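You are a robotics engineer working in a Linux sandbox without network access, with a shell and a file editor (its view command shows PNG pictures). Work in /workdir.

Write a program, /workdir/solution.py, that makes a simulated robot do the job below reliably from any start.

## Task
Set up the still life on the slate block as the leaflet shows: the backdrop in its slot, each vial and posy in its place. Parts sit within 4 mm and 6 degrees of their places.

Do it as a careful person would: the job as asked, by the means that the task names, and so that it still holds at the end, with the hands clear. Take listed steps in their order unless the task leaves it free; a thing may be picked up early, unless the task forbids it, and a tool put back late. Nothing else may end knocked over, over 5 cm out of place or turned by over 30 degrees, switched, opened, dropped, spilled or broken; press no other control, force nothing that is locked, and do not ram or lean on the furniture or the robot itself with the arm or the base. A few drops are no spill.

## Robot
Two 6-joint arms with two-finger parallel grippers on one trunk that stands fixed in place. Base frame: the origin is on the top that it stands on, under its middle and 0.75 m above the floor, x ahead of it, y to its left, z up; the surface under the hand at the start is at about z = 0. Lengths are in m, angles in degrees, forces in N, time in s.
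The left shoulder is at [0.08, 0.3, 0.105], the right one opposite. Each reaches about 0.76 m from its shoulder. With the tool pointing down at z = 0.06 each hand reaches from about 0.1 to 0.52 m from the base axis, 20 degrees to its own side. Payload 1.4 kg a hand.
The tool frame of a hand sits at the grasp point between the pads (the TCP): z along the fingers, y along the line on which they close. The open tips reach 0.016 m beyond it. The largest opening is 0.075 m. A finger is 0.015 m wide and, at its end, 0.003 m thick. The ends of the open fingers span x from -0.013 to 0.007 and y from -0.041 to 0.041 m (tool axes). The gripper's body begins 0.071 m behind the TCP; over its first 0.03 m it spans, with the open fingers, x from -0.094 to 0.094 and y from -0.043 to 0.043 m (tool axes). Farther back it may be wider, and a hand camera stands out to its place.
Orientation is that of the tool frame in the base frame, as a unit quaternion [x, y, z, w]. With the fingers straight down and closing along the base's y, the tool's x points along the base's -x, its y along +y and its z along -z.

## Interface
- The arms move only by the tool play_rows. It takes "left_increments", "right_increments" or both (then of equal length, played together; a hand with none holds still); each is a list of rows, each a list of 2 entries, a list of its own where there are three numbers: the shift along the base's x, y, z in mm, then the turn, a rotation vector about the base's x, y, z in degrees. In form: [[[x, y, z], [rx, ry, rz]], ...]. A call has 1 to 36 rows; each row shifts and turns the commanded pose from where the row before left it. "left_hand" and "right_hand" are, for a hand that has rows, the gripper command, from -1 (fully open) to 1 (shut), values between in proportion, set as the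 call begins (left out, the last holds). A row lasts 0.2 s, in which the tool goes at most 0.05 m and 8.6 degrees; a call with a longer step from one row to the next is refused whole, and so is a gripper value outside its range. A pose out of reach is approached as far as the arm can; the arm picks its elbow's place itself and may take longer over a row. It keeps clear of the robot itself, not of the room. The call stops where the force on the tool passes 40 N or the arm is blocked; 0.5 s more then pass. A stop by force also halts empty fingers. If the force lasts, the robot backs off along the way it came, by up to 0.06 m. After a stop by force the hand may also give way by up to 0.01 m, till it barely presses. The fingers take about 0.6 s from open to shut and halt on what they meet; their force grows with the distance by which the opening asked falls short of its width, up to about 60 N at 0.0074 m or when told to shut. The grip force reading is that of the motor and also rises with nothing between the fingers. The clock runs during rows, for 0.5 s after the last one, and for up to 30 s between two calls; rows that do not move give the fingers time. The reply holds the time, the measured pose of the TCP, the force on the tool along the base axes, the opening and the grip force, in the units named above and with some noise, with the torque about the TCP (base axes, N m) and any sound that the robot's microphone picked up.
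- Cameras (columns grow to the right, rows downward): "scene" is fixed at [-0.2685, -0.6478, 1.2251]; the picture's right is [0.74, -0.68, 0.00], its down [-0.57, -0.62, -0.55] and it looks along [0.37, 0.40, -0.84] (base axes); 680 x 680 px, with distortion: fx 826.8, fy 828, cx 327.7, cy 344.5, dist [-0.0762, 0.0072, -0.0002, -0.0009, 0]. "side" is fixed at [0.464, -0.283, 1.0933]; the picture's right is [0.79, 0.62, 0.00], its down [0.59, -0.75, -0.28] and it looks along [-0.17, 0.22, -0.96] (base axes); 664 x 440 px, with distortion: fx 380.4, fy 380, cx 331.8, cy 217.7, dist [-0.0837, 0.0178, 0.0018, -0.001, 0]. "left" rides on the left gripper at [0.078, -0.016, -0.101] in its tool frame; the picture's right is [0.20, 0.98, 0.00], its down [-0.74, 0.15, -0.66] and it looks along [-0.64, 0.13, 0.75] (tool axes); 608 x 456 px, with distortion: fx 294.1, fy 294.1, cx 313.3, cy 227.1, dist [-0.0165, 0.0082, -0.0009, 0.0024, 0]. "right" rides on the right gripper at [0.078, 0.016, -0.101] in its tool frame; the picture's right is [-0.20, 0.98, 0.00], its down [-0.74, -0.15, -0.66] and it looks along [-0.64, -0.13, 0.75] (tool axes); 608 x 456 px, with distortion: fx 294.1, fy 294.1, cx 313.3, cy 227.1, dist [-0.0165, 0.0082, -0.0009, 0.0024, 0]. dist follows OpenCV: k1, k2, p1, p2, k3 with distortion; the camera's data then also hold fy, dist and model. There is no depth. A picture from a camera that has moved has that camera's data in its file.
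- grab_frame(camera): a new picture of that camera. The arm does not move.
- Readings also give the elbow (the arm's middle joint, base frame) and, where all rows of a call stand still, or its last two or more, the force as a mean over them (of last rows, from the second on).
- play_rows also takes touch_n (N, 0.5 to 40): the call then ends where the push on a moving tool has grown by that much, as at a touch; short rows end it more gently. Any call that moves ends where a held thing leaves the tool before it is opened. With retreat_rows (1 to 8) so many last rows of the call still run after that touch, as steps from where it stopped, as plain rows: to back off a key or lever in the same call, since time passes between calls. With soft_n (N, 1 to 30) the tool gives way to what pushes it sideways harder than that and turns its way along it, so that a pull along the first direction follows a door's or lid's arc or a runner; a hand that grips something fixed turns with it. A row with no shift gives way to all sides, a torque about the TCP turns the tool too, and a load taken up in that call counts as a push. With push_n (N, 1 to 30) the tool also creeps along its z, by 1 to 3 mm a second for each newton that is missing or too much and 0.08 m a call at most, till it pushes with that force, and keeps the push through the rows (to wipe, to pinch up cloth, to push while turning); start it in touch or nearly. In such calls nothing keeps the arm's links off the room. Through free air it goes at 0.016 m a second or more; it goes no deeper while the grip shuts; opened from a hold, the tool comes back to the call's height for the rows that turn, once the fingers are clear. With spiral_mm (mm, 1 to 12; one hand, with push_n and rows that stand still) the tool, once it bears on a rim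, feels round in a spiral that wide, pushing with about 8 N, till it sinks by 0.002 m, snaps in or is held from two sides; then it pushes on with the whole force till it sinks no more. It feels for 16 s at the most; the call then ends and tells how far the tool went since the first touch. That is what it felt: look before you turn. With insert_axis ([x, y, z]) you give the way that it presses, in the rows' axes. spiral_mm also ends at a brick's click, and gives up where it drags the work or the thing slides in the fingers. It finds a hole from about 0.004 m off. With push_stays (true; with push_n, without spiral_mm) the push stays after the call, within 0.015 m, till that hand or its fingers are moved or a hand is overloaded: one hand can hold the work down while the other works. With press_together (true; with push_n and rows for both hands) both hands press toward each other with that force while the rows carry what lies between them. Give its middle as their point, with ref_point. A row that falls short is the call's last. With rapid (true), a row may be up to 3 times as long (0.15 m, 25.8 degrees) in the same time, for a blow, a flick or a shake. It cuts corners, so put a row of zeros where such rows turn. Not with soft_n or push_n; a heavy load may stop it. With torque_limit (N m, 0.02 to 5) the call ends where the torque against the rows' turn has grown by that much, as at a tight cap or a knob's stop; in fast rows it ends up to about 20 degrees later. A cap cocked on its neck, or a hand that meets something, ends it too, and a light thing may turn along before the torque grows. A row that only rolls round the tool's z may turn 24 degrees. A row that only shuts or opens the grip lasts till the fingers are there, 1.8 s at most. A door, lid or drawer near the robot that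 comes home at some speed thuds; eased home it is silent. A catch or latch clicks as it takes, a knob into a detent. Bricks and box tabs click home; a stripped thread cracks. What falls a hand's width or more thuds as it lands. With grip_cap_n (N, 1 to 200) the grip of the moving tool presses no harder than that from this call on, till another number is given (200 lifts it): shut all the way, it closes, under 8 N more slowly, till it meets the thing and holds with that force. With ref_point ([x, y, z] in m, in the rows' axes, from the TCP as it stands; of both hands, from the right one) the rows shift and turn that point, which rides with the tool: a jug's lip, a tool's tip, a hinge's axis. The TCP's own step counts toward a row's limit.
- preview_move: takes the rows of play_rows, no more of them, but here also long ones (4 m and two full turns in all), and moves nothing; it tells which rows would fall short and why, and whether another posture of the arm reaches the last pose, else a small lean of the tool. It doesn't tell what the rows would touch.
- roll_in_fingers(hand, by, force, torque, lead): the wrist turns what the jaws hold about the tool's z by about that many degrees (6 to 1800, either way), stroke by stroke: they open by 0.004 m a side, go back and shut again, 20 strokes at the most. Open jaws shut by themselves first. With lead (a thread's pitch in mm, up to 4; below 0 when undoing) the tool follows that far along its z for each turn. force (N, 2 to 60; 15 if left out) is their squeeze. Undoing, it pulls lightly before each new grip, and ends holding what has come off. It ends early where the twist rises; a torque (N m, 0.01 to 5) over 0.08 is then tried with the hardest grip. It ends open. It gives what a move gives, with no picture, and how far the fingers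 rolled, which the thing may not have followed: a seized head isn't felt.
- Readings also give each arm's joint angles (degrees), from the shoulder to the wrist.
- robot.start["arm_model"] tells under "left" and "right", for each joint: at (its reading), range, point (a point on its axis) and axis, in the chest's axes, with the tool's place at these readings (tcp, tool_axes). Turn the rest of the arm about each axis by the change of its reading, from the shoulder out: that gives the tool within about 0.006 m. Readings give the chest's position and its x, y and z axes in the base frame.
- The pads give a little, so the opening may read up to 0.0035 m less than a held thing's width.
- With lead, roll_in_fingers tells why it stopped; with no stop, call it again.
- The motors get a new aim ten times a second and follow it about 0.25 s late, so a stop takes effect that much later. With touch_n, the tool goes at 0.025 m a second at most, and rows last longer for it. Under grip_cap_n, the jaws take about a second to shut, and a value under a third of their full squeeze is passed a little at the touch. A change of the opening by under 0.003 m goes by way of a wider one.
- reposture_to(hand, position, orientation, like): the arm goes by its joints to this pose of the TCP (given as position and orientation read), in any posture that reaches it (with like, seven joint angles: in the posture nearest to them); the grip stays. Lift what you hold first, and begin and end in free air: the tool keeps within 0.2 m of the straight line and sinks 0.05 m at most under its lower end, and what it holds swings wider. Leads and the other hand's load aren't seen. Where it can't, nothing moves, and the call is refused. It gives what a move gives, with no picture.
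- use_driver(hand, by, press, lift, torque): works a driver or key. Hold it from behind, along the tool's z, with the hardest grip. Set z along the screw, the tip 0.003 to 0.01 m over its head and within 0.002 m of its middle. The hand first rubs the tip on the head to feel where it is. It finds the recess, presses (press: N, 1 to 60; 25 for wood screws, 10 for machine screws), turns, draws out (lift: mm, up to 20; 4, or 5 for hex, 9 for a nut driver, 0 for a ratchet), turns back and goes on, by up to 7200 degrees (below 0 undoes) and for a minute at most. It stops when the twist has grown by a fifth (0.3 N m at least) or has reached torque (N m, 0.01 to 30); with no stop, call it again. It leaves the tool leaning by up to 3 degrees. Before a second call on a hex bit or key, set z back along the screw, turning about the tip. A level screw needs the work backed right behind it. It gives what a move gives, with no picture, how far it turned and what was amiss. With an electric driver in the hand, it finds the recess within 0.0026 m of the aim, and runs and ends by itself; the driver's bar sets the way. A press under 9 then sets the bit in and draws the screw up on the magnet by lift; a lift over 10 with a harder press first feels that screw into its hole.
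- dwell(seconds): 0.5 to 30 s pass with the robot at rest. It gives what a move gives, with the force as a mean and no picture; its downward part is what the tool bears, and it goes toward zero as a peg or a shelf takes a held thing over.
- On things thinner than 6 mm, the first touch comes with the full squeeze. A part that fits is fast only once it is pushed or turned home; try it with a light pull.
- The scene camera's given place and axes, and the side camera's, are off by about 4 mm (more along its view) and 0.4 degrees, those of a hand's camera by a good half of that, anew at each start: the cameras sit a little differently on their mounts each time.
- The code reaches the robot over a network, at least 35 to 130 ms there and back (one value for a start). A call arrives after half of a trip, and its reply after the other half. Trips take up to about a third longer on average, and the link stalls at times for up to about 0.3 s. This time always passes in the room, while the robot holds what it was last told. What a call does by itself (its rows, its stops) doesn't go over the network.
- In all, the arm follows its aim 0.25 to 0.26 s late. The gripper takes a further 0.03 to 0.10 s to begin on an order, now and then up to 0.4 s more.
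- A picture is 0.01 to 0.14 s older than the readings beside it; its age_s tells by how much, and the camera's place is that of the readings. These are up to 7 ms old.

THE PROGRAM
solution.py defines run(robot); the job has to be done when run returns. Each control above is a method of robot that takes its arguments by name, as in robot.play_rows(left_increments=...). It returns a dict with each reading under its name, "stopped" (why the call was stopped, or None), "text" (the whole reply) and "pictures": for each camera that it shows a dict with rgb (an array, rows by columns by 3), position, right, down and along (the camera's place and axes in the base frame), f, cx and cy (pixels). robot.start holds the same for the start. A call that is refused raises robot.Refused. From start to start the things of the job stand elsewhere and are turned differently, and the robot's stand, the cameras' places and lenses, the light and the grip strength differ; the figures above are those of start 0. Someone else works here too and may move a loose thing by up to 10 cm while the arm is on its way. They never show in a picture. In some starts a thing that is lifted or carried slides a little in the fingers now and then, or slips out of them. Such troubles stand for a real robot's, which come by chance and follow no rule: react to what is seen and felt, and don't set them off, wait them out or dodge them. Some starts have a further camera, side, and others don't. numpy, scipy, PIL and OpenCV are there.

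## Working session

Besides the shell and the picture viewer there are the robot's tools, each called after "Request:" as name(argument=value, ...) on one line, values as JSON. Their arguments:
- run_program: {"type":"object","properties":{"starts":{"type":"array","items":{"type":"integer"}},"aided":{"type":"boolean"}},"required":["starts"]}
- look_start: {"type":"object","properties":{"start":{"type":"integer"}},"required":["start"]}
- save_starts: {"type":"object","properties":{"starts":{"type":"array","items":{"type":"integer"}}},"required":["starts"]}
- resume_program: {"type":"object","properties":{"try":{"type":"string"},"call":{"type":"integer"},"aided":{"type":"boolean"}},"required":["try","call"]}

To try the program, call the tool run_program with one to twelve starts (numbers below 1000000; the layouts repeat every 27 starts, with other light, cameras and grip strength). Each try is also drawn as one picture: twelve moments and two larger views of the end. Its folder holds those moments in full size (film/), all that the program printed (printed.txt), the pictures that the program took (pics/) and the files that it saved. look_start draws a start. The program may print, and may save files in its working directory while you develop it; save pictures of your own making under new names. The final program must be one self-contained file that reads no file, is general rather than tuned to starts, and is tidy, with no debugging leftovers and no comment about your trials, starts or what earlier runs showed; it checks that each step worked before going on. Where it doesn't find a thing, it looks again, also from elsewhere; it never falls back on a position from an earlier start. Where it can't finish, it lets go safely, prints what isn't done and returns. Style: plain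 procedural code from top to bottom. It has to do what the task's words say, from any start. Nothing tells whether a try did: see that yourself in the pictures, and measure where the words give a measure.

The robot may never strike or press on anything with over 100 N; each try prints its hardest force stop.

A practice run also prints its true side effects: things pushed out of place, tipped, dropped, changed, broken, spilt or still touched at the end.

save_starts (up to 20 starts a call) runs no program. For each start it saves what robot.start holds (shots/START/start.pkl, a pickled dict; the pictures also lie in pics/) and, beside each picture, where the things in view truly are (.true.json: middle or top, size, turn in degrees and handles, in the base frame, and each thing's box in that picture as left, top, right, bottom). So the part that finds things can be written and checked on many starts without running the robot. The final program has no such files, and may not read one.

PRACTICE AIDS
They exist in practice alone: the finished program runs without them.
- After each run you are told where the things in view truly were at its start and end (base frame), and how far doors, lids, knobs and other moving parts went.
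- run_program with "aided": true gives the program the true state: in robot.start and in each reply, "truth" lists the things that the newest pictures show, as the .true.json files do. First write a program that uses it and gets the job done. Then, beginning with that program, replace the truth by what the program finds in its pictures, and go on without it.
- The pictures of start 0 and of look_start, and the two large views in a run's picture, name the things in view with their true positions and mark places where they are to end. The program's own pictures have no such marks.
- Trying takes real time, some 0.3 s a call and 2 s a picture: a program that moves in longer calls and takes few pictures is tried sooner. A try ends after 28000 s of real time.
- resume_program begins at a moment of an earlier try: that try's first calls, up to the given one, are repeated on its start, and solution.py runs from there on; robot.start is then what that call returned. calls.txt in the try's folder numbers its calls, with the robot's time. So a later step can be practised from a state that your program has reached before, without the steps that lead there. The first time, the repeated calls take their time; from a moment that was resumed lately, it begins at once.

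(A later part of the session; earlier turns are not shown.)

Request:
run_program(starts=[216,247,277,306,338,368,398,429,458,489])

```text
start 216: the program ran to its end; ended at 1599 s after 718 calls; force stops 0; side effects: none; picture: runs/026_start216/film.png
truly, at the start (base frame, m): slate block middle [0.366, -0.22, 0.015], turned 55.0 degrees; backdrop board middle [0.556, 0.096, 0.116], turned -111.0 degrees; short glass vial middle [0.404, -0.02, 0.028], turned -142.0 degrees; pink dried posy middle [0.274, -0.474, 0.02], turned -84.0 degrees; medium glass vial middle [0.241, -0.105, 0.036], turned -166.0 degrees; yellow dried posy middle [0.204, -0.481, 0.02], turned -84.0 degrees; tall glass vial middle [0.258, 0.187, 0.044], turned -65.0 degrees; teal dried posy middle [0.344, -0.467, 0.02], turned -84.0 degrees; stem rest middle [0.266, -0.399, 0.007], turned -84.0 degrees; still life leaflet middle [0.608, -0.237, 0.133], turned -97.0 degrees; slotted block middle [0.558, 0.095, 0.013], turned -111.0 degrees; clear pane middle [0.276, 0.663, 0.095], turned -90.0 degrees; slotted block middle [0.277, 0.663, 0.013], turned -90.0 degrees
truly, at the end (base frame, m): slate block middle [0.366, -0.22, 0.015], turned 55.0 degrees; backdrop board middle [0.34, -0.203, 0.118], turned -125.0 degrees; short glass vial middle [0.418, -0.176, 0.036], turned -39.0 degrees; pink dried posy middle [0.418, -0.178, 0.118], turned 92.0 degrees; medium glass vial middle [0.344, -0.283, 0.044], turned -14.0 degrees; yellow dried posy middle [0.343, -0.283, 0.118], turned 62.0 degrees; tall glass vial middle [0.381, -0.23, 0.052], turned -50.0 degrees; teal dried posy middle [0.381, -0.23, 0.118], turned 67.0 degrees; stem rest middle [0.266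, -0.399, 0.007], turned -84.0 degrees; still life leaflet middle [0.608, -0.237, 0.133], turned -97.0 degrees; clear pane middle [0.276, 0.663, 0.095], turned -90.0 degrees; slotted block middle [0.557, 0.095, 0.013], turned -111.0 degrees
the board doesn't come to rest on its seat
The still life is set up.

start 247: the program ran to its end; ended at 1286 s after 657 calls; force stops 0; side effects: none; picture: runs/026_start247/film.png
truly, at the start (base frame, m): slate block middle [0.32, -0.086, 0.015], turned 56.0 degrees; backdrop board middle [0.284, 0.138, 0.116], turned -26.0 degrees; short glass vial middle [0.229, 0.071, 0.028], turned 25.0 degrees; pink dried posy middle [0.472, -0.301, 0.02], turned -32.0 degrees; medium glass vial middle [0.151, -0.059, 0.036], turned -121.0 degrees; yellow dried posy middle [0.435, -0.361, 0.02], turned -32.0 degrees; tall glass vial middle [0.178, 0.06, 0.044], turned -7.0 degrees; teal dried posy middle [0.509, -0.241, 0.02], turned -32.0 degrees; stem rest middle [0.408, -0.262, 0.007], turned -32.0 degrees; slotted block middle [0.285, 0.14, 0.013], turned -26.0 degrees; still life leaflet middle [0.638, -0.068, 0.133], turned -44.0 degrees
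truly, at the end (base frame, m): slate block middle [0.32, -0.086, 0.015], turned 56.0 degrees; backdrop board middle [0.294, -0.07, 0.118], turned -123.0 degrees; short glass vial middle [0.371, -0.042, 0.036], turned -58.0 degrees; pink dried posy middle [0.37, -0.041, 0.118], turned 93.0 degrees; medium glass vial middle [0.299, -0.15, 0.044], turned -58.0 degrees; yellow dried posy middle [0.3, -0.149, 0.118], turned 60.0 degrees; tall glass vial middle [0.335, -0.096, 0.052], turned 27.0 degrees; teal dried posy middle [0.335, -0.095, 0.118], turned 103.0 degrees; stem rest middle [0.408, -0.262, 0.007], turned -32.0 degrees; slotted block middle [0.285, 0.14, 0.013], turned -26.0 degrees
The still life is set up.

start 277: the program ran to its end; ended at 1351 s after 695 calls; force stops 0; side effects: none; picture: runs/026_start277/film.png
truly, at the start (base frame, m): slate block middle [0.247, -0.383, 0.015], turned 129.0 degrees; backdrop board middle [0.221, 0.098, 0.116], turned -67.0 degrees; short glass vial middle [0.385, -0.124, 0.028], turned 90.0 degrees; pink dried posy middle [0.543, -0.274, 0.02], turned -34.0 degrees; medium glass vial middle [0.329, -0.229, 0.036], turned -12.0 degrees; yellow dried posy middle [0.504, -0.333, 0.02], turned -34.0 degrees; tall glass vial middle [0.072, 0.08, 0.044], turned -37.0 degrees; teal dried posy middle [0.582, -0.216, 0.02], turned -34.0 degrees; stem rest middle [0.481, -0.233, 0.007], turned -34.0 degrees; slotted block middle [0.223, 0.099, 0.013], turned -67.0 degrees; still life leaflet middle [0.583, 0.021, 0.133], turned -46.0 degrees
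truly, at the end (base frame, m): slate block middle [0.247, -0.383, 0.015], turned 129.0 degrees; backdrop board middle [0.221, -0.401, 0.118], turned 129.0 degrees; short glass vial middle [0.22, -0.32, 0.036], turned 61.0 degrees; pink dried posy middle [0.221, -0.32, 0.118], turned -81.0 degrees; medium glass vial middle [0.301, -0.421, 0.044], turned -45.0 degrees; yellow dried posy middle [0.302, -0.421, 0.118], turned -84.0 degrees; tall glass vial middle [0.26, -0.371, 0.052], turned 86.0 degrees; teal dried posy middle [0.26, -0.37, 0.118], turned -63.0 degrees; slotted block middle [0.223, 0.098, 0.013], turned -67.0 degrees; stem rest middle [0.481, -0.233, 0.007], turned -34.0 degrees
the pink posy doesn't go into its place
The still life is set up.

start 306: the program ran to its end; ended at 1055 s after 546 calls; force stops 0; side effects: none; picture: runs/026_start306/film.png
truly, at the start (base frame, m): slate block middle [0.303, -0.256, 0.015], turned -158.0 degrees; backdrop board middle [0.495, 0.135, 0.116], turned -74.0 degrees; short glass vial middle [0.181, -0.099, 0.028], turned -170.0 degrees; pink dried posy middle [0.262, -0.488, 0.02], turned -85.0 degrees; medium glass vial middle [0.197, 0.107, 0.036], turned -74.0 degrees; yellow dried posy middle [0.192, -0.493, 0.02], turned -85.0 degrees; tall glass vial middle [0.386, 0.162, 0.044], turned -80.0 degrees; teal dried posy middle [0.332, -0.482, 0.02], turned -85.0 degrees; slotted block middle [0.497, 0.136, 0.013], turned -74.0 degrees; stem rest middle [0.256, -0.413, 0.007], turned -85.0 degrees; still life leaflet middle [0.607, -0.219, 0.133], turned -83.0 degrees; clear pane middle [0.276, 0.663, 0.095], turned -90.0 degrees; slotted block middle [0.277, 0.663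, 0.013], turned -90.0 degrees
truly, at the end (base frame, m): slate block middle [0.303, -0.256, 0.015], turned -158.0 degrees; backdrop board middle [0.313, -0.285, 0.118], turned -158.0 degrees; short glass vial middle [0.236, -0.264, 0.036], turned 17.0 degrees; pink dried posy middle [0.237, -0.264, 0.118], turned -63.0 degrees; medium glass vial middle [0.357, -0.216, 0.044], turned 91.0 degrees; yellow dried posy middle [0.357, -0.216, 0.118], turned -8.0 degrees; tall glass vial middle [0.296, -0.24, 0.052], turned -132.0 degrees; teal dried posy middle [0.297, -0.239, 0.118], turned -33.0 degrees; stem rest middle [0.256, -0.413, 0.007], turned -85.0 degrees; slotted block middle [0.496, 0.136, 0.013], turned -74.0 degrees; still life leaflet middle [0.607, -0.219, 0.133], turned -83.0 degrees; clear pane middle [0.276, 0.663, 0.095], turned -90.0 degrees
The still life is set up.

start 338: the program ran to its end; ended at 1149 s after 609 calls; force stops 0; side effects: none; picture: runs/026_start338/film.png
truly, at the start (base frame, m): slate block middle [0.25, -0.21, 0.015], turned -161.0 degrees; backdrop board middle [0.587, 0.092, 0.116], turned -117.0 degrees; short glass vial middle [0.303, -0.105, 0.028], turned -4.0 degrees; pink dried posy middle [0.307, -0.497, 0.02], turned -113.0 degrees; medium glass vial middle [0.391, -0.05, 0.036], turned 153.0 degrees; yellow dried posy middle [0.243, -0.47, 0.02], turned -113.0 degrees; tall glass vial middle [0.285, 0.19, 0.044], turned -51.0 degrees; teal dried posy middle [0.371, -0.525, 0.02], turned -113.0 degrees; still life leaflet middle [0.584, -0.273, 0.133], turned -91.0 degrees; stem rest middle [0.336, -0.428, 0.007], turned -113.0 degrees; slotted block middle [0.589, 0.091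, 0.013], turned -117.0 degrees; clear pane middle [0.276, 0.663, 0.095], turned -90.0 degrees; slotted block middle [0.277, 0.663, 0.013], turned -90.0 degrees
truly, at the end (base frame, m): slate block middle [0.25, -0.21, 0.015], turned -161.0 degrees; backdrop board middle [0.259, -0.239, 0.118], turned -161.0 degrees; short glass vial middle [0.182, -0.214, 0.036], turned -10.0 degrees; pink dried posy middle [0.182, -0.214, 0.118], turned -65.0 degrees; medium glass vial middle [0.306, -0.172, 0.044], turned 129.0 degrees; yellow dried posy middle [0.307, -0.172, 0.118], turned -6.0 degrees; tall glass vial middle [0.244, -0.193, 0.052], turned -63.0 degrees; teal dried posy middle [0.245, -0.194, 0.118], turned -5.0 degrees; stem rest middle [0.336, -0.428, 0.007], turned -113.0 degrees; still life leaflet middle [0.584, -0.273, 0.133], turned -91.0 degrees; clear pane middle [0.276, 0.663, 0.095], turned -90.0 degrees
the board can't be set in with this grip
The still life is set up.

start 368: the program ran to its end; ended at 1019 s after 514 calls; force stops 0; side effects: none; picture: runs/026_start368/film.png
truly, at the start (base frame, m): slate block middle [0.326, -0.21, 0.015], turned -142.0 degrees; backdrop board middle [0.215, 0.024, 0.116], turned -6.0 degrees; short glass vial middle [0.273, 0.184, 0.028], turned 150.0 degrees; pink dried posy middle [0.496, -0.292, 0.02], turned -45.0 degrees; medium glass vial middle [0.103, -0.004, 0.036], turned -92.0 degrees; yellow dried posy middle [0.446, -0.342, 0.02], turned -45.0 degrees; tall glass vial middle [0.163, 0.143, 0.044], turned -62.0 degrees; teal dried posy middle [0.546, -0.243, 0.02], turned -45.0 degrees; stem rest middle [0.443, -0.239, 0.007], turned -45.0 degrees; slotted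 block middle [0.215, 0.025, 0.013], turned -6.0 degrees; still life leaflet middle [0.617, -0.02, 0.133], turned -47.0 degrees
truly, at the end (base frame, m): slate block middle [0.326, -0.21, 0.015], turned -142.0 degrees; backdrop board middle [0.344, -0.234, 0.118], turned -142.0 degrees; short glass vial middle [0.264, -0.236, 0.036], turned -56.0 degrees; pink dried posy middle [0.265, -0.237, 0.118], turned -22.0 degrees; medium glass vial middle [0.366, -0.155, 0.044], turned 41.0 degrees; yellow dried posy middle [0.366, -0.155, 0.118], turned -16.0 degrees; tall glass vial middle [0.315, -0.196, 0.052], turned 94.0 degrees; teal dried posy middle [0.315, -0.197, 0.118], turned -22.0 degrees; stem rest middle [0.443, -0.239, 0.007], turned -45.0 degrees; slotted block middle [0.215, 0.026, 0.013], turned -6.0 degrees
The still life is set up.

start 398: the program ran to its end; ended at 1300 s after 672 calls; force stops 0; side effects: none; picture: runs/026_start398/film.png
truly, at the start (base frame, m): slate block middle [0.342, -0.146, 0.015], turned 9.0 degrees; backdrop board middle [0.245, 0.117, 0.116], turned -36.0 degrees; short glass vial middle [0.173, -0.212, 0.028], turned 72.0 degrees; pink dried posy middle [0.533, -0.437, 0.02], turned -48.0 degrees; medium glass vial middle [0.192, 0.044, 0.036], turned 33.0 degrees; yellow dried posy middle [0.481, -0.484, 0.02], turned -48.0 degrees; tall glass vial middle [0.12, 0.003, 0.044], turned -50.0 degrees; teal dried posy middle [0.584, -0.39, 0.02], turned -48.0 degrees; slotted block middle [0.246, 0.119, 0.013], turned -36.0 degrees; stem rest middle [0.482, -0.382, 0.007], turned -48.0 degrees; still life leaflet middle [0.568, 0.025, 0.133], turned -43.0 degrees
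truly, at the end (base frame, m): slate block middle [0.342, -0.146, 0.015], turned 9.0 degrees; backdrop board middle [0.336, -0.115, 0.118], turned -171.0 degrees; short glass vial middle [0.408, -0.154, 0.036], turned 55.0 degrees; pink dried posy middle [0.409, -0.153, 0.118], turned 98.0 degrees; medium glass vial middle [0.28, -0.174, 0.044], turned -1.0 degrees; yellow dried posy middle [0.281, -0.175, 0.118], turned 75.0 degrees; tall glass vial middle [0.345, -0.164, 0.052], turned -109.0 degrees; teal dried posy middle [0.346, -0.163, 0.118], turned 94.0 degrees; slotted block middle [0.246, 0.119, 0.013], turned -36.0 degrees; stem rest middle [0.482, -0.382, 0.007], turned -48.0 degrees
The still life is set up.

start 429: the program ran to its end; ended at 1265 s after 585 calls; force stops 0; side effects: none; picture: runs/026_start429/film.png
truly, at the start (base frame, m): slate block middle [0.277, -0.24, 0.015], turned 63.0 degrees; backdrop board middle [0.252, 0.038, 0.116], turned -48.0 degrees; short glass vial middle [0.239, -0.083, 0.028], turned 167.0 degrees; pink dried posy middle [0.476, -0.388, 0.02], turned -56.0 degrees; medium glass vial middle [0.391, 0.009, 0.036], turned -65.0 degrees; yellow dried posy middle [0.418, -0.427, 0.02], turned -56.0 degrees; tall glass vial middle [0.113, 0.128, 0.044], turned -56.0 degrees; teal dried posy middle [0.535, -0.349, 0.02], turned -56.0 degrees; slotted block middle [0.253, 0.039, 0.013], turned -48.0 degrees; stem rest middle [0.435, -0.326, 0.007], turned -56.0 degrees; still life leaflet middle [0.528, 0.061, 0.133], turned -46.0 degrees
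truly, at the end (base frame, m): slate block middle [0.277, -0.24, 0.015], turned 63.0 degrees; backdrop board middle [0.25, -0.226, 0.118], turned -117.0 degrees; short glass vial middle [0.323, -0.19, 0.036], turned 57.0 degrees; pink dried posy middle [0.324, -0.191, 0.118], turned -123.0 degrees; medium glass vial middle [0.264, -0.306, 0.044], turned 53.0 degrees; yellow dried posy middle [0.265, -0.304, 0.118], turned 58.0 degrees; tall glass vial middle [0.293, -0.248, 0.052], turned -83.0 degrees; teal dried posy middle [0.293, -0.248, 0.118], turned 75.0 degrees; stem rest middle [0.435, -0.326, 0.007], turned -56.0 degrees; slotted block middle [0.254, 0.039, 0.013], turned -49.0 degrees; still life leaflet middle [0.528, 0.061, 0.133], turned -46.0 degrees
no longer seen where it was: teal posy
The still life is set up.

start 458: the program ran to its end; ended at 1482 s after 663 calls; force stops 0; side effects: none; picture: runs/026_start458/film.png
truly, at the start (base frame, m): slate block middle [0.299, 0.196, 0.015], turned 158.0 degrees; backdrop board middle [0.463, 0.428, 0.116], turned -62.0 degrees; short glass vial middle [0.306, 0.364, 0.028], turned 10.0 degrees; pink dried posy middle [0.431, -0.193, 0.02], turned -122.0 degrees; medium glass vial middle [0.448, 0.298, 0.036], turned -115.0 degrees; yellow dried posy middle [0.371, -0.156, 0.02], turned -122.0 degrees; tall glass vial middle [0.381, 0.432, 0.044], turned -93.0 degrees; teal dried posy middle [0.49, -0.23, 0.02], turned -122.0 degrees; stem rest middle [0.47, -0.129, 0.007], turned -122.0 degrees; slotted block middle [0.464, 0.428, 0.013], turned -62.0 degrees; clear pane middle [0.276, 0.963, 0.095], turned -90.0 degrees; slotted block middle [0.277, 0.963, 0.013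], turned -90.0 degrees
truly, at the end (base frame, m): slate block middle [0.272, 0.292, 0.015], turned 152.0 degrees; backdrop board middle [0.257, 0.265, 0.118], turned -28.0 degrees; short glass vial middle [0.223, 0.338, 0.036], turned 35.0 degrees; pink dried posy middle [0.222, 0.339, 0.118], turned -52.0 degrees; medium glass vial middle [0.338, 0.278, 0.044], turned -127.0 degrees; yellow dried posy middle [0.337, 0.279, 0.118], turned -72.0 degrees; tall glass vial middle [0.281, 0.307, 0.052], turned -129.0 degrees; teal dried posy middle [0.281, 0.307, 0.118], turned -39.0 degrees; slotted block middle [0.479, 0.436, 0.013], turned -50.0 degrees; stem rest middle [0.47, -0.129, 0.007], turned -122.0 degrees; still life leaflet middle [0.629, 0.207, 0.133], turned -91.0 degrees
no longer seen where it was: block
The still life is set up.

start 489: the program ran to its end; ended at 1433 s after 698 calls; force stops 0; side effects: none; picture: runs/026_start489/film.png
truly, at the start (base frame, m): slate block middle [0.436, -0.149, 0.015], turned 5.0 degrees; backdrop board middle [0.268, 0.134, 0.116], turned -55.0 degrees; short glass vial middle [0.323, -0.288, 0.028], turned 80.0 degrees; pink dried posy middle [0.549, -0.417, 0.02], turned -63.0 degrees; medium glass vial middle [0.294, -0.061, 0.036], turned -83.0 degrees; yellow dried posy middle [0.487, -0.448, 0.02], turned -63.0 degrees; tall glass vial middle [0.18, 0.018, 0.044], turned -47.0 degrees; teal dried posy middle [0.611, -0.385, 0.02], turned -63.0 degrees; slotted block middle [0.27, 0.135, 0.013], turned -55.0 degrees; still life leaflet middle [0.582, 0.034, 0.133], turned -45.0 degrees; stem rest middle [0.515, -0.35, 0.007], turned -63.0 degrees
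truly, at the end (base frame, m): slate block middle [0.436, -0.149, 0.015], turned 5.0 degrees; backdrop board middle [0.434, -0.118, 0.118], turned -175.0 degrees; short glass vial middle [0.503, -0.161, 0.036], turned 62.0 degrees; pink dried posy middle [0.502, -0.16, 0.118], turned 89.0 degrees; medium glass vial middle [0.373, -0.173, 0.044], turned 26.0 degrees; yellow dried posy middle [0.372, -0.172, 0.118], turned 7.0 degrees; tall glass vial middle [0.438, -0.166, 0.052], turned -108.0 degrees; teal dried posy middle [0.439, -0.167, 0.118], turned 90.0 degrees; slotted block middle [0.269, 0.135, 0.013], turned -56.0 degrees; stem rest middle [0.515, -0.35, 0.007], turned -63.0 degrees
no longer seen where it was: blue vial
no longer seen where it was: board
the right arm was stopped: stopped in row 23 (right hand): the arm was blocked; the commanded pose is now the measured one
The still life is set up.
```

```bash
cd /workdir; ls runs/026_start216 | head; cat > tmp/chk2.py <<'E'
import sys,numpy as np
# start bx by yaw | board xy yaw | green pink blue yellow orange teal (mm)
for l in sys.stdin:
    v=np.array(l.split(),float); s,b,yaw=v[0],v[1:3],np.radians(v[3]); R=np.array([[np.cos(yaw),np.sin(yaw)],[-np.sin(yaw),np.cos(yaw)]])
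    P=np.r_[v[4:6],v[7:]].reshape(-1,2); G=np.array([(0,31),(65,-18),(65,-18),(-65,-18),(-65,-18),(0,-18),(0,-18)])
    d=(P-b)@R.T-G; print(int(s),'board',d[0].round(1),'turn',(v[6]-v[3]+90)%180-90,np.linalg.norm(d,axis=1).round(1))
E
python tmp/chk2.py <<'E'
216 366 -220 55 340 -203 -125 418 -176 418 -178 344 -283 343 -283 381 -230 381 -230
247 320 -86 56 294 -70 -123 371 -42 370 -41 299 -150 300 -149 335 -96 335 -95
277 247 -383 129 221 -401 129 220 -320 221 -320 301 -421 302 -421 260 -371 260 -370
306 303 -256 -158 313 -285 -158 236 -264 237 -264 357 -216 357 -216 296 -240 297 -239
338 250 -210 -161 259 -239 -161 182 -214 182 -214 306 -172 307 -172 244 -193 245 -194
368 326 -210 -142 344 -234 -142 264 -236 265 -237 366 -155 366 -155 315 -196 315 -197
398 342 -146 9 336 -115 -171 408 -154 409 -153 280 -174 281 -175 345 -164 346 -163
429 277 -240 63 250 -226 -117 323 -190 324 -191 264 -306 265 -304 293 -248 293 -248
458 272 292 152 257 265 -28 223 338 222 339 338 278 337 279 281 307 281 307
489 436 -149 5 434 -118 -175 503 -161 502 -160 373 -173 372 -172 438 -166 439 -167
E
head -5 runs/026_start489/calls.txt | cut -c1-200; grep -c "blocked" runs/026*/calls.txt; grep -h "outside" runs/026*/calls.txt | cut -c1-200
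```

```text
calls.txt
film
film.png
pics
printed.txt
solution.py
216 board [-1.  0.] turn 0.0 [1.  1.1 0.9 0.8 0.7 0.4 0.4]
247 board [-1.3 -0.5] turn 1.0 [1.4 0.3 1.7 0.4 1.7 0.1 1.1]
277 board [2.4 0.5] turn 0.0 [2.4 1.2 1.5 1.5 1.2 1.2 1.9]
306 board [ 1.6 -0.4] turn 0.0 [1.6 0.3 1.1 1.1 1.1 0.7 0.8]
338 board [ 0.9 -0.6] turn 0.0 [1.1 0.7 0.7 0.4 1.4 0.1 1.3]
368 board [ 0.6 -1. ] turn 0.0 [1.2 0.3 1.7 0.8 0.8 0.2 1.2]
398 board [-1.1  0.6] turn 0.0 [1.2 1.1 0.6 0.6 1.1 0.3 1.4]
429 board [ 0.2 -0.6] turn 0.0 [0.6 0.5 1.6 0.5 2.6 0.2 0.2]
458 board [ 0.6 -0.1] turn 0.0 [0.6 0.4 1.2 0.6 1.8 1.  1. ]
489 board [0.7 0.1] turn 0.0 [0.7 0.7 1.3 0.4 1.  1.  1.4]
1 4.1 s play_rows
2 9.1 s play_rows
3 10.2 s play_rows
4 13.8 s play_rows
5 13.9 s grab_frame
runs/026_start216/calls.txt:0
runs/026_start247/calls.txt:0
runs/026_start277/calls.txt:0
runs/026_start306/calls.txt:0
runs/026_start338/calls.txt:0
runs/026_start368/calls.txt:0
runs/026_start398/calls.txt:0
runs/026_start429/calls.txt:0
runs/026_start458/calls.txt:0
runs/026_start489/calls.txt:0
```

View /workdir/runs/026_start489/film.png

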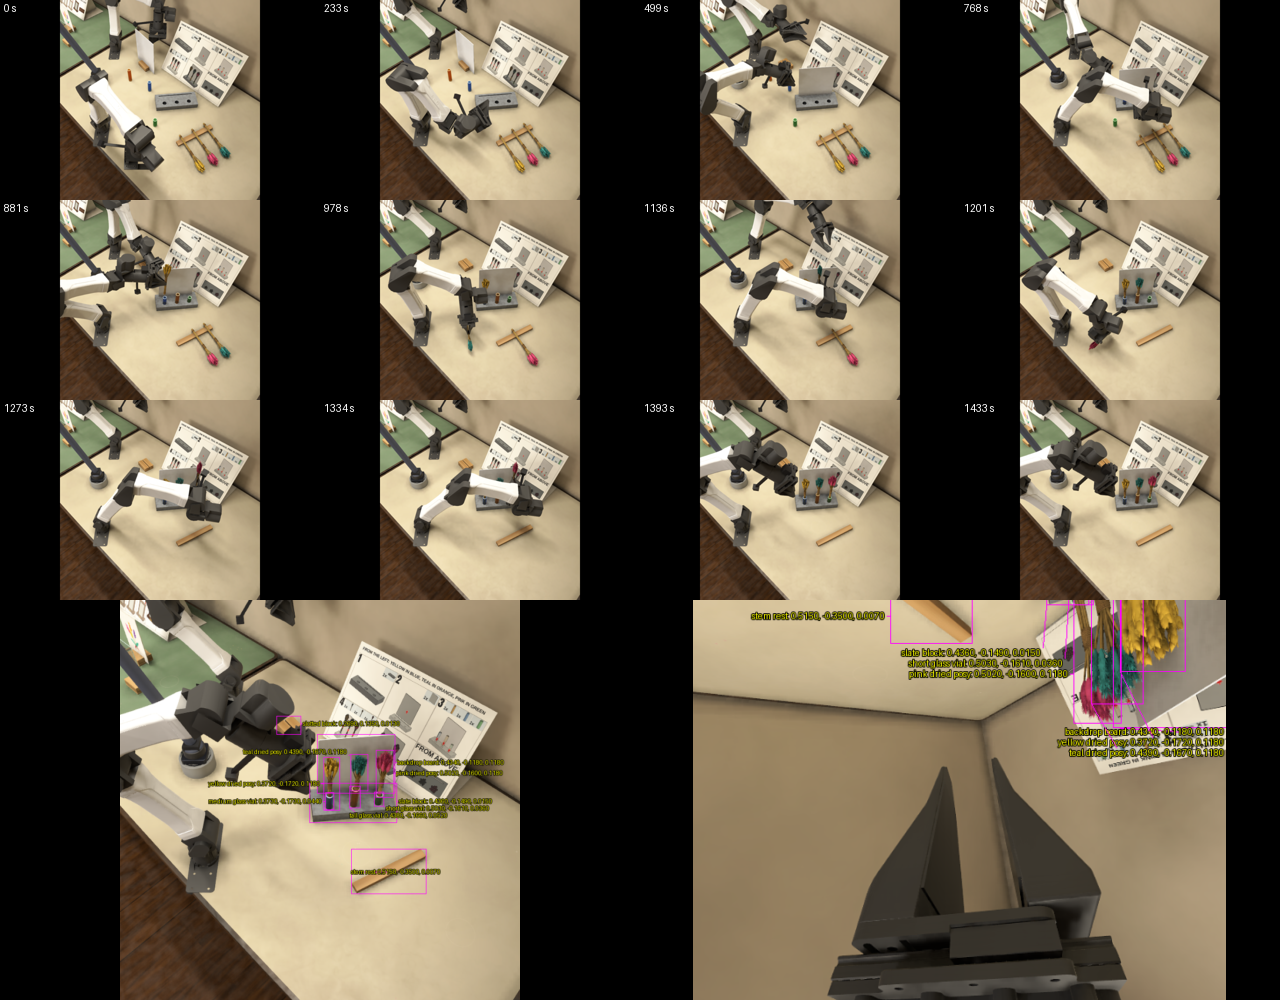

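View /workdir/runs/026_start216/film.png

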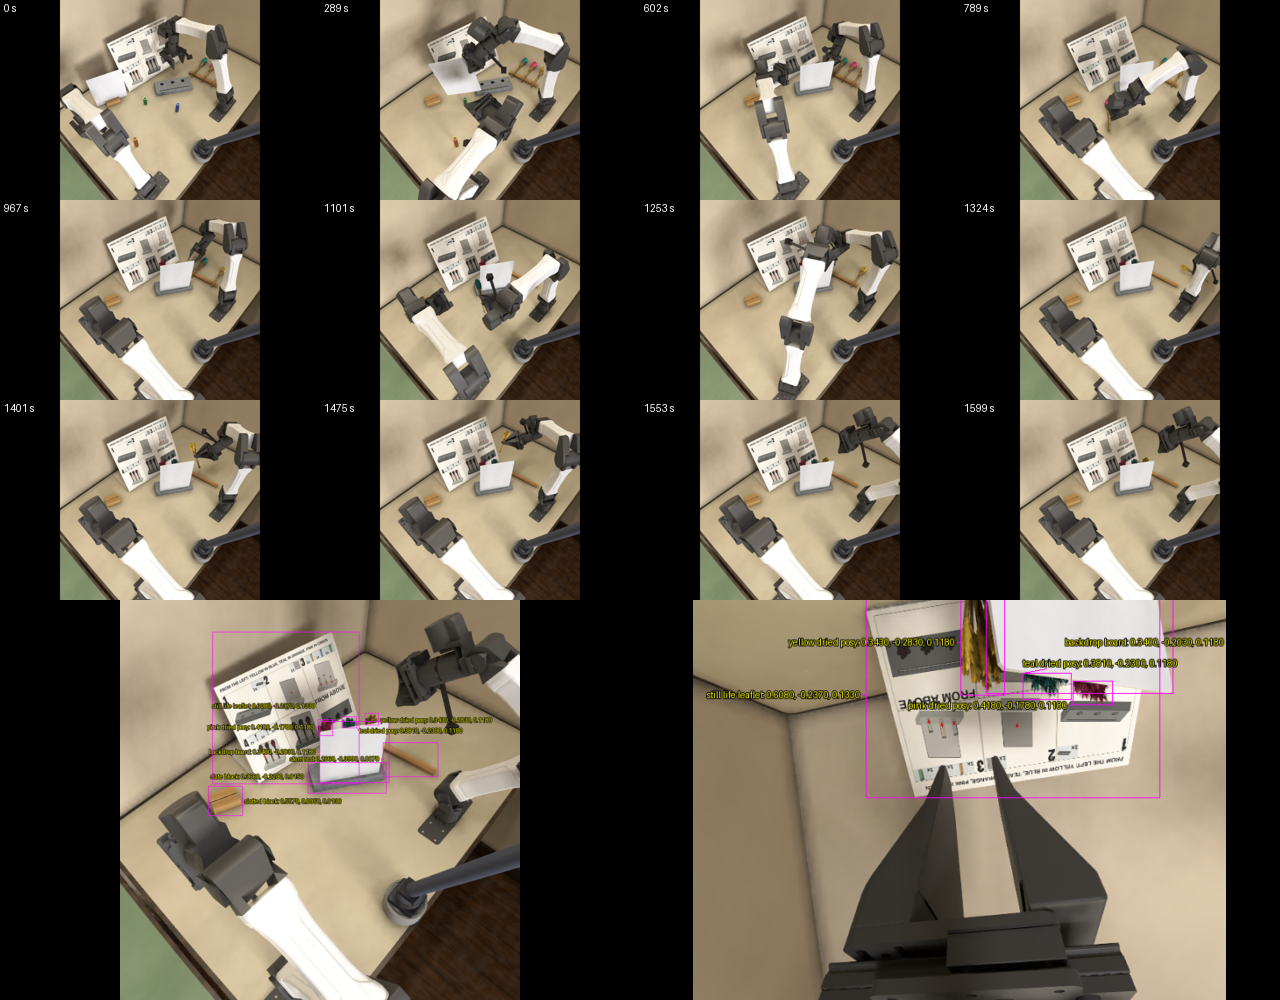

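```bash
cd /workdir; cmp solution.py tmp/final_026.py && python -c "print([s%27 for s in (514,542,572,600,629,658,686,714,751,769)])"
```

```text
[1, 2, 5, 6, 8, 10, 11, 12, 22, 13]
```

Request:
run_program(starts=[514,542,572,600,629,658,686,714,751,769])

```text
start 514: the program ran to its end; ended at 1190 s after 607 calls; force stops 0; side effects: none; picture: runs/027_start514/film.png
truly, at the start (base frame, m): slate block middle [0.304, -0.091, 0.015], turned 145.0 degrees; backdrop board middle [0.245, 0.095, 0.116], turned -44.0 degrees; short glass vial middle [0.139, 0.039, 0.028], turned -156.0 degrees; pink dried posy middle [0.475, -0.343, 0.02], turned -36.0 degrees; medium glass vial middle [0.138, -0.102, 0.036], turned 17.0 degrees; yellow dried posy middle [0.434, -0.399, 0.02], turned -36.0 degrees; tall glass vial middle [0.178, 0.076, 0.044], turned -46.0 degrees; teal dried posy middle [0.517, -0.287, 0.02], turned -36.0 degrees; stem rest middle [0.415, -0.299, 0.007], turned -36.0 degrees; slotted block middle [0.247, 0.096, 0.013], turned -44.0 degrees; still life leaflet middle [0.502, 0.066, 0.133], turned -46.0 degrees
truly, at the end (base frame, m): slate block middle [0.304, -0.091, 0.015], turned 145.0 degrees; backdrop board middle [0.286, -0.116, 0.118], turned -35.0 degrees; short glass vial middle [0.262, -0.039, 0.036], turned 143.0 degrees; pink dried posy middle [0.263, -0.039, 0.118], turned -53.0 degrees; medium glass vial middle [0.368, -0.114, 0.044], turned -72.0 degrees; yellow dried posy middle [0.368, -0.114, 0.118], turned -113.0 degrees; tall glass vial middle [0.315, -0.076, 0.052], turned -49.0 degrees; teal dried posy middle [0.315, -0.076, 0.118], turned -119.0 degrees; stem rest middle [0.415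, -0.299, 0.007], turned -36.0 degrees; slotted block middle [0.247, 0.095, 0.013], turned -44.0 degrees; still life leaflet middle [0.502, 0.066, 0.133], turned -46.0 degrees
The still life is set up.

start 542: the program ran to its end; ended at 977 s after 498 calls; force stops 0; side effects: none; picture: runs/027_start542/film.png
truly, at the start (base frame, m): slate block middle [0.196, -0.172, 0.015], turned 116.0 degrees; backdrop board middle [0.286, 0.146, 0.116], turned -12.0 degrees; short glass vial middle [0.419, -0.075, 0.028], turned -178.0 degrees; pink dried posy middle [0.489, -0.436, 0.02], turned -14.0 degrees; medium glass vial middle [0.36, -0.073, 0.036], turned -41.0 degrees; yellow dried posy middle [0.472, -0.504, 0.02], turned -14.0 degrees; tall glass vial middle [0.099, 0.067, 0.044], turned -41.0 degrees; teal dried posy middle [0.506, -0.368, 0.02], turned -14.0 degrees; slotted block middle [0.286, 0.148, 0.013], turned -12.0 degrees; stem rest middle [0.416, -0.418, 0.007], turned -14.0 degrees; still life leaflet middle [0.56, -0.025, 0.133], turned -44.0 degrees
truly, at the end (base frame, m): slate block middle [0.196, -0.172, 0.015], turned 116.0 degrees; backdrop board middle [0.168, -0.185, 0.118], turned -64.0 degrees; short glass vial middle [0.183, -0.105, 0.036], turned 22.0 degrees; pink dried posy middle [0.183, -0.106, 0.118], turned -130.0 degrees; medium glass vial middle [0.24, -0.222, 0.044], turned -105.0 degrees; yellow dried posy middle [0.241, -0.223, 0.118], turned -136.0 degrees; tall glass vial middle [0.212, -0.164, 0.052], turned -27.0 degrees; teal dried posy middle [0.213, -0.165, 0.118], turned -136.0 degrees; slotted block middle [0.287, 0.15, 0.013], turned -12.0 degrees; stem rest middle [0.416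, -0.418, 0.007], turned -14.0 degrees; still life leaflet middle [0.56, -0.025, 0.133], turned -44.0 degrees
The still life is set up.

start 572: the program ran to its end; ended at 918 s after 478 calls; force stops 0; side effects: none; picture: runs/027_start572/film.png
truly, at the start (base frame, m): slate block middle [0.306, -0.131, 0.015], turned -18.0 degrees; backdrop board middle [0.186, 0.076, 0.116], turned -37.0 degrees; short glass vial middle [0.332, 0.146, 0.028], turned -71.0 degrees; pink dried posy middle [0.411, -0.429, 0.02], turned -44.0 degrees; medium glass vial middle [0.479, -0.195, 0.036], turned -5.0 degrees; yellow dried posy middle [0.362, -0.479, 0.02], turned -44.0 degrees; tall glass vial middle [0.132, -0.011, 0.044], turned -33.0 degrees; teal dried posy middle [0.46, -0.379, 0.02], turned -44.0 degrees; stem rest middle [0.357, -0.377, 0.007], turned -44.0 degrees; slotted block middle [0.187, 0.078, 0.013], turned -37.0 degrees; still life leaflet middle [0.541, 0.001, 0.133], turned -45.0 degrees
truly, at the end (base frame, m): slate block middle [0.306, -0.131, 0.015], turned -18.0 degrees; backdrop board middle [0.314, -0.102, 0.118], turned -18.0 degrees; short glass vial middle [0.362, -0.168, 0.036], turned 10.0 degrees; pink dried posy middle [0.361, -0.168, 0.118], turned 66.0 degrees; medium glass vial middle [0.239, -0.128, 0.044], turned -5.0 degrees; yellow dried posy middle [0.239, -0.128, 0.118], turned 72.0 degrees; tall glass vial middle [0.3, -0.149, 0.052], turned -38.0 degrees; teal dried posy middle [0.302, -0.148, 0.118], turned 78.0 degrees; stem rest middle [0.357, -0.377, 0.007], turned -44.0 degrees; slotted block middle [0.187, 0.078, 0.013], turned -37.0 degrees; still life leaflet middle [0.541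, 0.001, 0.133], turned -45.0 degrees
The still life is set up.

start 600: the program ran to its end; ended at 1275 s after 620 calls; force stops 0; side effects: none; picture: runs/027_start600/film.png
truly, at the start (base frame, m): slate block middle [0.335, -0.269, 0.015], turned 39.0 degrees; backdrop board middle [0.294, 0.091, 0.116], turned -48.0 degrees; short glass vial middle [0.303, -0.097, 0.028], turned -143.0 degrees; pink dried posy middle [0.62, -0.359, 0.02], turned -28.0 degrees; medium glass vial middle [0.19, -0.048, 0.036], turned -70.0 degrees; yellow dried posy middle [0.587, -0.42, 0.02], turned -28.0 degrees; tall glass vial middle [0.238, 0.05, 0.044], turned -34.0 degrees; teal dried posy middle [0.654, -0.297, 0.02], turned -28.0 degrees; stem rest middle [0.555, -0.323, 0.007], turned -28.0 degrees; slotted block middle [0.296, 0.092, 0.013], turned -48.0 degrees; still life leaflet middle [0.512, 0.082, 0.133], turned -45.0 degrees
truly, at the end (base frame, m): slate block middle [0.335, -0.269, 0.015], turned 39.0 degrees; backdrop board middle [0.316, -0.244, 0.118], turned -141.0 degrees; pink dried posy middle [0.398, -0.241, 0.118], turned 79.0 degrees; medium glass vial middle [0.296, -0.324, 0.044], turned -97.0 degrees; yellow dried posy middle [0.296, -0.324, 0.118], turned 40.0 degrees; tall glass vial middle [0.346, -0.283, 0.052], turned -19.0 degrees; teal dried posy middle [0.348, -0.283, 0.118], turned 107.0 degrees; slotted block middle [0.296, 0.092, 0.013], turned -48.0 degrees; still life leaflet middle [0.512, 0.082, 0.133], turned -45.0 degrees; stem rest middle [0.554, -0.323, 0.007], turned -28.0 degrees
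The still life is set up.

start 629: the program ran to its end; ended at 790 s after 385 calls; force stops 0; side effects: none; picture: runs/027_start629/film.png
truly, at the start (base frame, m): slate block middle [0.316, -0.24, 0.015], turned 173.0 degrees; backdrop board middle [0.45, 0.032, 0.116], turned -118.0 degrees; short glass vial middle [0.332, -0.123, 0.028], turned -56.0 degrees; pink dried posy middle [0.336, -0.427, 0.02], turned -92.0 degrees; medium glass vial middle [0.325, 0.139, 0.036], turned -123.0 degrees; yellow dried posy middle [0.266, -0.425, 0.02], turned -92.0 degrees; tall glass vial middle [0.294, 0.206, 0.044], turned -101.0 degrees; teal dried posy middle [0.405, -0.429, 0.02], turned -92.0 degrees; stem rest middle [0.338, -0.352, 0.007], turned -92.0 degrees; slotted block middle [0.451, 0.031, 0.013], turned -118.0 degrees; clear pane middle [0.276, 0.663, 0.095], turned -90.0 degrees; slotted block middle [0.277, 0.663, 0.013], turned -90.0 degrees
truly, at the end (base frame, m): slate block middle [0.316, -0.24, 0.015], turned 173.0 degrees; backdrop board middle [0.312, -0.271, 0.118], turned 173.0 degrees; short glass vial middle [0.253, -0.215, 0.036], turned -75.0 degrees; pink dried posy middle [0.252, -0.216, 0.118], turned -43.0 degrees; medium glass vial middle [0.382, -0.23, 0.044], turned 128.0 degrees; yellow dried posy middle [0.383, -0.229, 0.118], turned -39.0 degrees; tall glass vial middle [0.318, -0.223, 0.052], turned -125.0 degrees; teal dried posy middle [0.318, -0.222, 0.118], turned -43.0 degrees; stem rest middle [0.338, -0.352, 0.007], turned -92.0 degrees; clear pane middle [0.276, 0.663, 0.095], turned -90.0 degrees; slotted block middle [0.452, 0.031, 0.013], turned -118.0 degrees; still life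 leaflet middle [0.629, -0.171, 0.133], turned -90.0 degrees
The still life is set up.

start 658: the program ran to its end; ended at 897 s after 462 calls; force stops 0; side effects: none; picture: runs/027_start658/film.png
truly, at the start (base frame, m): slate block middle [0.392, -0.129, 0.015], turned -101.0 degrees; backdrop board middle [0.443, 0.134, 0.116], turned -101.0 degrees; short glass vial middle [0.209, -0.085, 0.028], turned -104.0 degrees; pink dried posy middle [0.379, -0.373, 0.02], turned -91.0 degrees; medium glass vial middle [0.265, -0.217, 0.036], turned 162.0 degrees; yellow dried posy middle [0.309, -0.372, 0.02], turned -91.0 degrees; tall glass vial middle [0.306, 0.199, 0.044], turned -119.0 degrees; teal dried posy middle [0.449, -0.374, 0.02], turned -91.0 degrees; stem rest middle [0.381, -0.298, 0.007], turned -91.0 degrees; slotted block middle [0.445, 0.134, 0.013], turned -101.0 degrees; still life leaflet middle [0.617, -0.163, 0.133], turned -93.0 degrees; clear pane middle [0.276, 0.663, 0.095], turned -90.0 degrees; slotted block middle [0.277, 0.663, 0.013], turned -90.0 degrees
truly, at the end (base frame, m): slate block middle [0.392, -0.129, 0.015], turned -101.0 degrees; backdrop board middle [0.423, -0.136, 0.118], turned -101.0 degrees; short glass vial middle [0.362, -0.189, 0.036], turned 114.0 degrees; pink dried posy middle [0.363, -0.192, 0.118], turned 44.0 degrees; medium glass vial middle [0.387, -0.062, 0.044], turned 79.0 degrees; yellow dried posy middle [0.386, -0.064, 0.118], turned 19.0 degrees; tall glass vial middle [0.374, -0.125, 0.052], turned -172.0 degrees; teal dried posy middle [0.374, -0.124, 0.118], turned 55.0 degrees; stem rest middle [0.381, -0.298, 0.007], turned -91.0 degrees; slotted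 block middle [0.444, 0.134, 0.013], turned -101.0 degrees; clear pane middle [0.276, 0.663, 0.095], turned -90.0 degrees; still life leaflet middle [0.617, -0.163, 0.133], turned -93.0 degrees
The still life is set up.

start 686: the program ran to its end; ended at 850 s after 415 calls; force stops 0; side effects: none; picture: runs/027_start686/film.png
truly, at the start (base frame, m): slate block middle [0.329, -0.171, 0.015], turned -90.0 degrees; backdrop board middle [0.469, 0.136, 0.116], turned -109.0 degrees; short glass vial middle [0.486, -0.266, 0.028], turned -106.0 degrees; pink dried posy middle [0.392, -0.446, 0.02], turned -107.0 degrees; medium glass vial middle [0.321, 0.224, 0.036], turned -42.0 degrees; yellow dried posy middle [0.325, -0.425, 0.02], turned -107.0 degrees; tall glass vial middle [0.369, 0.146, 0.044], turned -90.0 degrees; teal dried posy middle [0.459, -0.467, 0.02], turned -107.0 degrees; slotted block middle [0.471, 0.135, 0.013], turned -109.0 degrees; stem rest middle [0.415, -0.374, 0.007], turned -107.0 degrees; clear pane middle [0.276, 0.663, 0.095], turned -90.0 degrees; slotted block middle [0.277, 0.663, 0.013], turned -90.0 degrees
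truly, at the end (base frame, m): slate block middle [0.329, -0.171, 0.015], turned -90.0 degrees; backdrop board middle [0.361, -0.171, 0.118], turned -90.0 degrees; short glass vial middle [0.31, -0.236, 0.036], turned -52.0 degrees; pink dried posy middle [0.311, -0.236, 0.118], turned 71.0 degrees; medium glass vial middle [0.311, -0.107, 0.044], turned 66.0 degrees; yellow dried posy middle [0.31, -0.107, 0.118], turned -24.0 degrees; tall glass vial middle [0.311, -0.171, 0.052], turned -148.0 degrees; teal dried posy middle [0.312, -0.17, 0.118], turned 73.0 degrees; stem rest middle [0.415, -0.374, 0.007], turned -107.0 degrees; slotted block middle [0.47, 0.136, 0.013], turned -109.0 degrees; clear pane middle [0.276, 0.663, 0.095], turned -90.0 degrees; still life leaflet middle [0.63, -0.183, 0.133], turned -90.0 degrees
The still life is set up.

start 714: the program ran to its end; ended at 1341 s after 686 calls; force stops 0; side effects: none; picture: runs/027_start714/film.png
truly, at the start (base frame, m): slate block middle [0.406, -0.242, 0.015], turned -137.0 degrees; backdrop board middle [0.242, 0.098, 0.116], turned -35.0 degrees; short glass vial middle [0.323, -0.063, 0.028], turned -57.0 degrees; pink dried posy middle [0.602, -0.38, 0.02], turned -37.0 degrees; medium glass vial middle [0.193, -0.151, 0.036], turned -54.0 degrees; yellow dried posy middle [0.561, -0.436, 0.02], turned -37.0 degrees; tall glass vial middle [0.138, 0.0, 0.044], turned -65.0 degrees; teal dried posy middle [0.644, -0.324, 0.02], turned -37.0 degrees; stem rest middle [0.542, -0.336, 0.007], turned -37.0 degrees; slotted block middle [0.243, 0.1, 0.013], turned -35.0 degrees; still life leaflet middle [0.562, 0.016, 0.133], turned -49.0 degrees
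truly, at the end (base frame, m): slate block middle [0.406, -0.242, 0.015], turned -137.0 degrees; backdrop board middle [0.426, -0.265, 0.118], turned 43.0 degrees; short glass vial middle [0.346, -0.273, 0.036], turned -94.0 degrees; pink dried posy middle [0.346, -0.273, 0.118], turned 30.0 degrees; medium glass vial middle [0.441, -0.185, 0.044], turned 167.0 degrees; yellow dried posy middle [0.442, -0.184, 0.118], turned -18.0 degrees; tall glass vial middle [0.394, -0.229, 0.052], turned -4.0 degrees; teal dried posy middle [0.393, -0.229, 0.118], turned -47.0 degrees; slotted block middle [0.243, 0.1, 0.013], turned -35.0 degrees; stem rest middle [0.542, -0.336, 0.007], turned -37.0 degrees
The still life is set up.

start 751: the program ran to its end; ended at 390 s after 82 calls; force stops 1, the hardest at 49 N; side effects: none; picture: runs/027_start751/film.png
truly, at the start (base frame, m): slate block middle [0.377, 0.027, 0.015], turned 16.0 degrees; backdrop board middle [0.133, 0.151, 0.116], turned -5.0 degrees; short glass vial middle [0.262, 0.158, 0.028], turned -86.0 degrees; pink dried posy middle [0.68, 0.036, 0.02], turned 4.0 degrees; medium glass vial middle [0.328, -0.117, 0.036], turned -71.0 degrees; yellow dried posy middle [0.684, -0.034, 0.02], turned 4.0 degrees; tall glass vial middle [0.119, -0.037, 0.044], turned 14.0 degrees; teal dried posy middle [0.675, 0.106, 0.02], turned 4.0 degrees; still life leaflet middle [0.519, 0.302, 0.133], turned 3.0 degrees; slotted block middle [0.133, 0.153, 0.013], turned -5.0 degrees; stem rest middle [0.605, 0.031, 0.007], turned 4.0 degrees
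truly, at the end (base frame, m): slate block middle [0.377, 0.027, 0.015], turned 16.0 degrees; backdrop board middle [0.133, 0.151, 0.116], turned -5.0 degrees; short glass vial middle [0.262, 0.158, 0.028], turned -86.0 degrees; pink dried posy middle [0.68, 0.036, 0.02], turned 4.0 degrees; medium glass vial middle [0.328, -0.117, 0.036], turned -71.0 degrees; yellow dried posy middle [0.684, -0.034, 0.02], turned 4.0 degrees; tall glass vial middle [0.119, -0.037, 0.044], turned 14.0 degrees; teal dried posy middle [0.675, 0.106, 0.02], turned 4.0 degrees; still life leaflet middle [0.519, 0.302, 0.133], turned 3.0 degrees; slotted block middle [0.133, 0.153, 0.013], turned -5.0 degrees
not found: yellow, teal, pink
the left arm can't get past the robot's body
the left arm can't get past the robot's body
the left arm can't get past the robot's body
Not in its place: board, blue vial, orange vial, green vial, yellow posy, teal posy, pink posy

start 769: the program ran to its end; ended at 1323 s after 666 calls; force stops 0; side effects: none; picture: runs/027_start769/film.png
truly, at the start (base frame, m): slate block middle [0.224, -0.157, 0.015], turned 100.0 degrees; backdrop board middle [0.399, 0.187, 0.116], turned -58.0 degrees; short glass vial middle [0.318, -0.157, 0.028], turned 50.0 degrees; pink dried posy middle [0.319, -0.413, 0.02], turned -76.0 degrees; medium glass vial middle [0.335, -0.225, 0.036], turned -151.0 degrees; yellow dried posy middle [0.25, -0.429, 0.02], turned -76.0 degrees; tall glass vial middle [0.192, 0.182, 0.044], turned -123.0 degrees; teal dried posy middle [0.387, -0.396, 0.02], turned -76.0 degrees; slotted block middle [0.401, 0.188, 0.013], turned -58.0 degrees; stem rest middle [0.301, -0.34, 0.007], turned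 -76.0 degrees; still life leaflet middle [0.581, -0.162, 0.133], turned -91.0 degrees; clear pane middle [0.226, 0.713, 0.095], turned -90.0 degrees
truly, at the end (base frame, m): slate block middle [0.231, -0.074, 0.015], turned 100.0 degrees; backdrop board middle [0.2, -0.078, 0.118], turned -80.0 degrees; short glass vial middle [0.237, -0.007, 0.036], turned 20.0 degrees; pink dried posy middle [0.238, -0.008, 0.118], turned -98.0 degrees; medium glass vial middle [0.259, -0.135, 0.044], turned 165.0 degrees; yellow dried posy middle [0.259, -0.135, 0.118], turned 100.0 degrees; tall glass vial middle [0.248, -0.071, 0.052], turned -146.0 degrees; teal dried posy middle [0.249, -0.072, 0.118], turned -122.0 degrees; stem rest middle [0.301, -0.34, 0.007], turned -76.0 degrees; slotted block middle [0.4, 0.188, 0.013], turned -58.0 degrees; still life leaflet middle [0.581, -0.162, 0.133], turned -91.0 degrees
no longer seen where it was: block
the board doesn't come to rest on its seat
The still life is set up.
```

View /workdir/runs/027_start751/film.png

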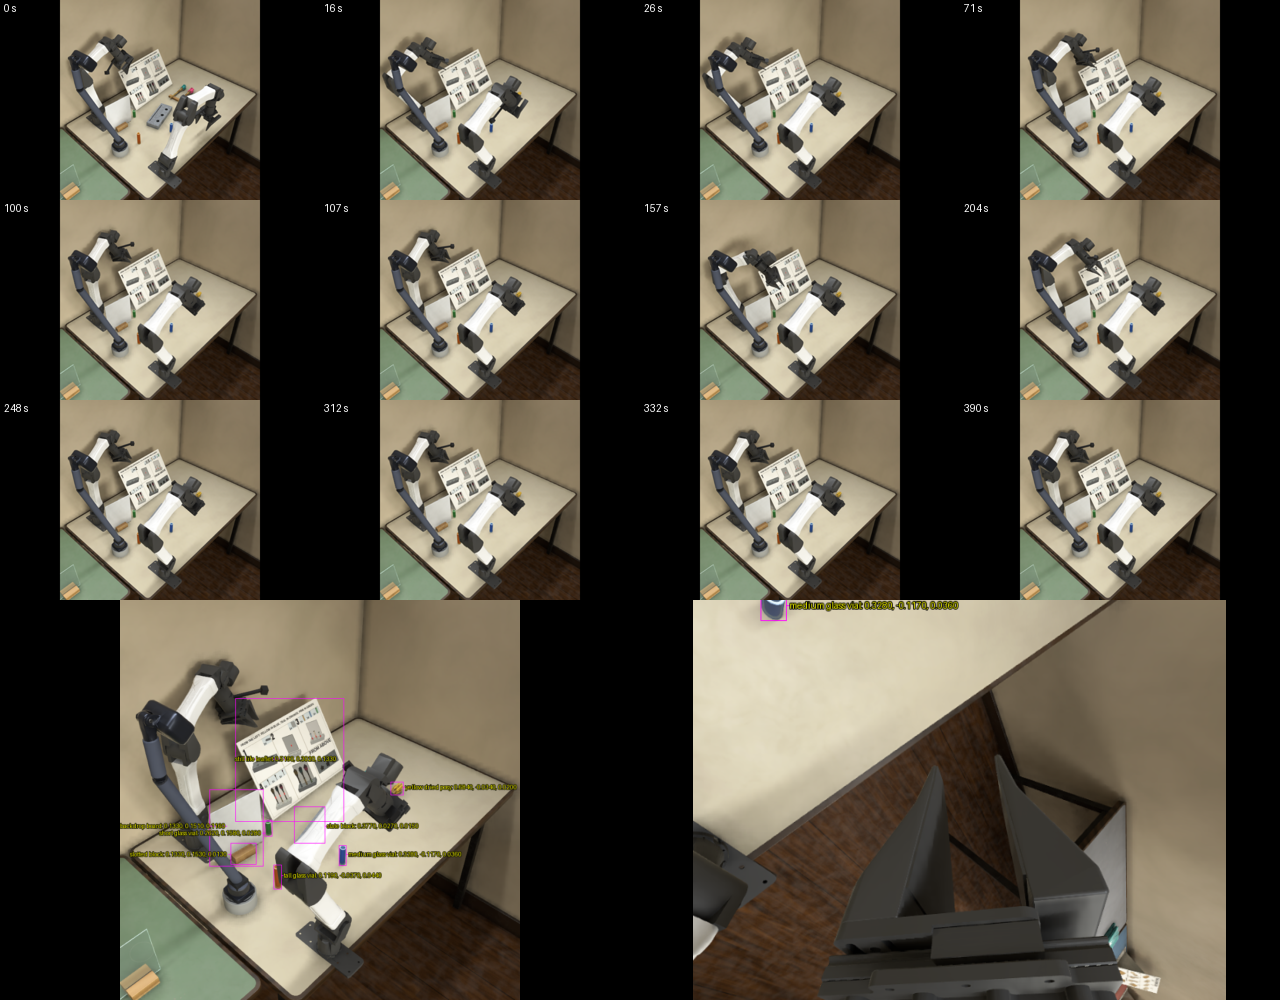

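Request:
save_starts(starts=[751,22,49,76,103,130,157,184,211,238])

```text
shots/751: start.pkl, pics/000_scene.true.json, pics/000_right.true.json, pics/000_left.true.json, pics/000_side.true.json
start 22: the simulator could not run this start; take another
start 49: the simulator could not run this start; take another
start 76: the simulator could not run this start; take another
start 103: the simulator could not run this start; take another
start 130: the simulator could not run this start; take another
start 157: the simulator could not run this start; take another
shots/184: start.pkl, pics/000_scene.true.json, pics/000_right.true.json, pics/000_left.true.json, pics/000_side.true.json
start 211: the simulator could not run this start; take another
shots/238: start.pkl, pics/000_scene.true.json, pics/000_right.true.json, pics/000_left.true.json, pics/000_side.true.json
```

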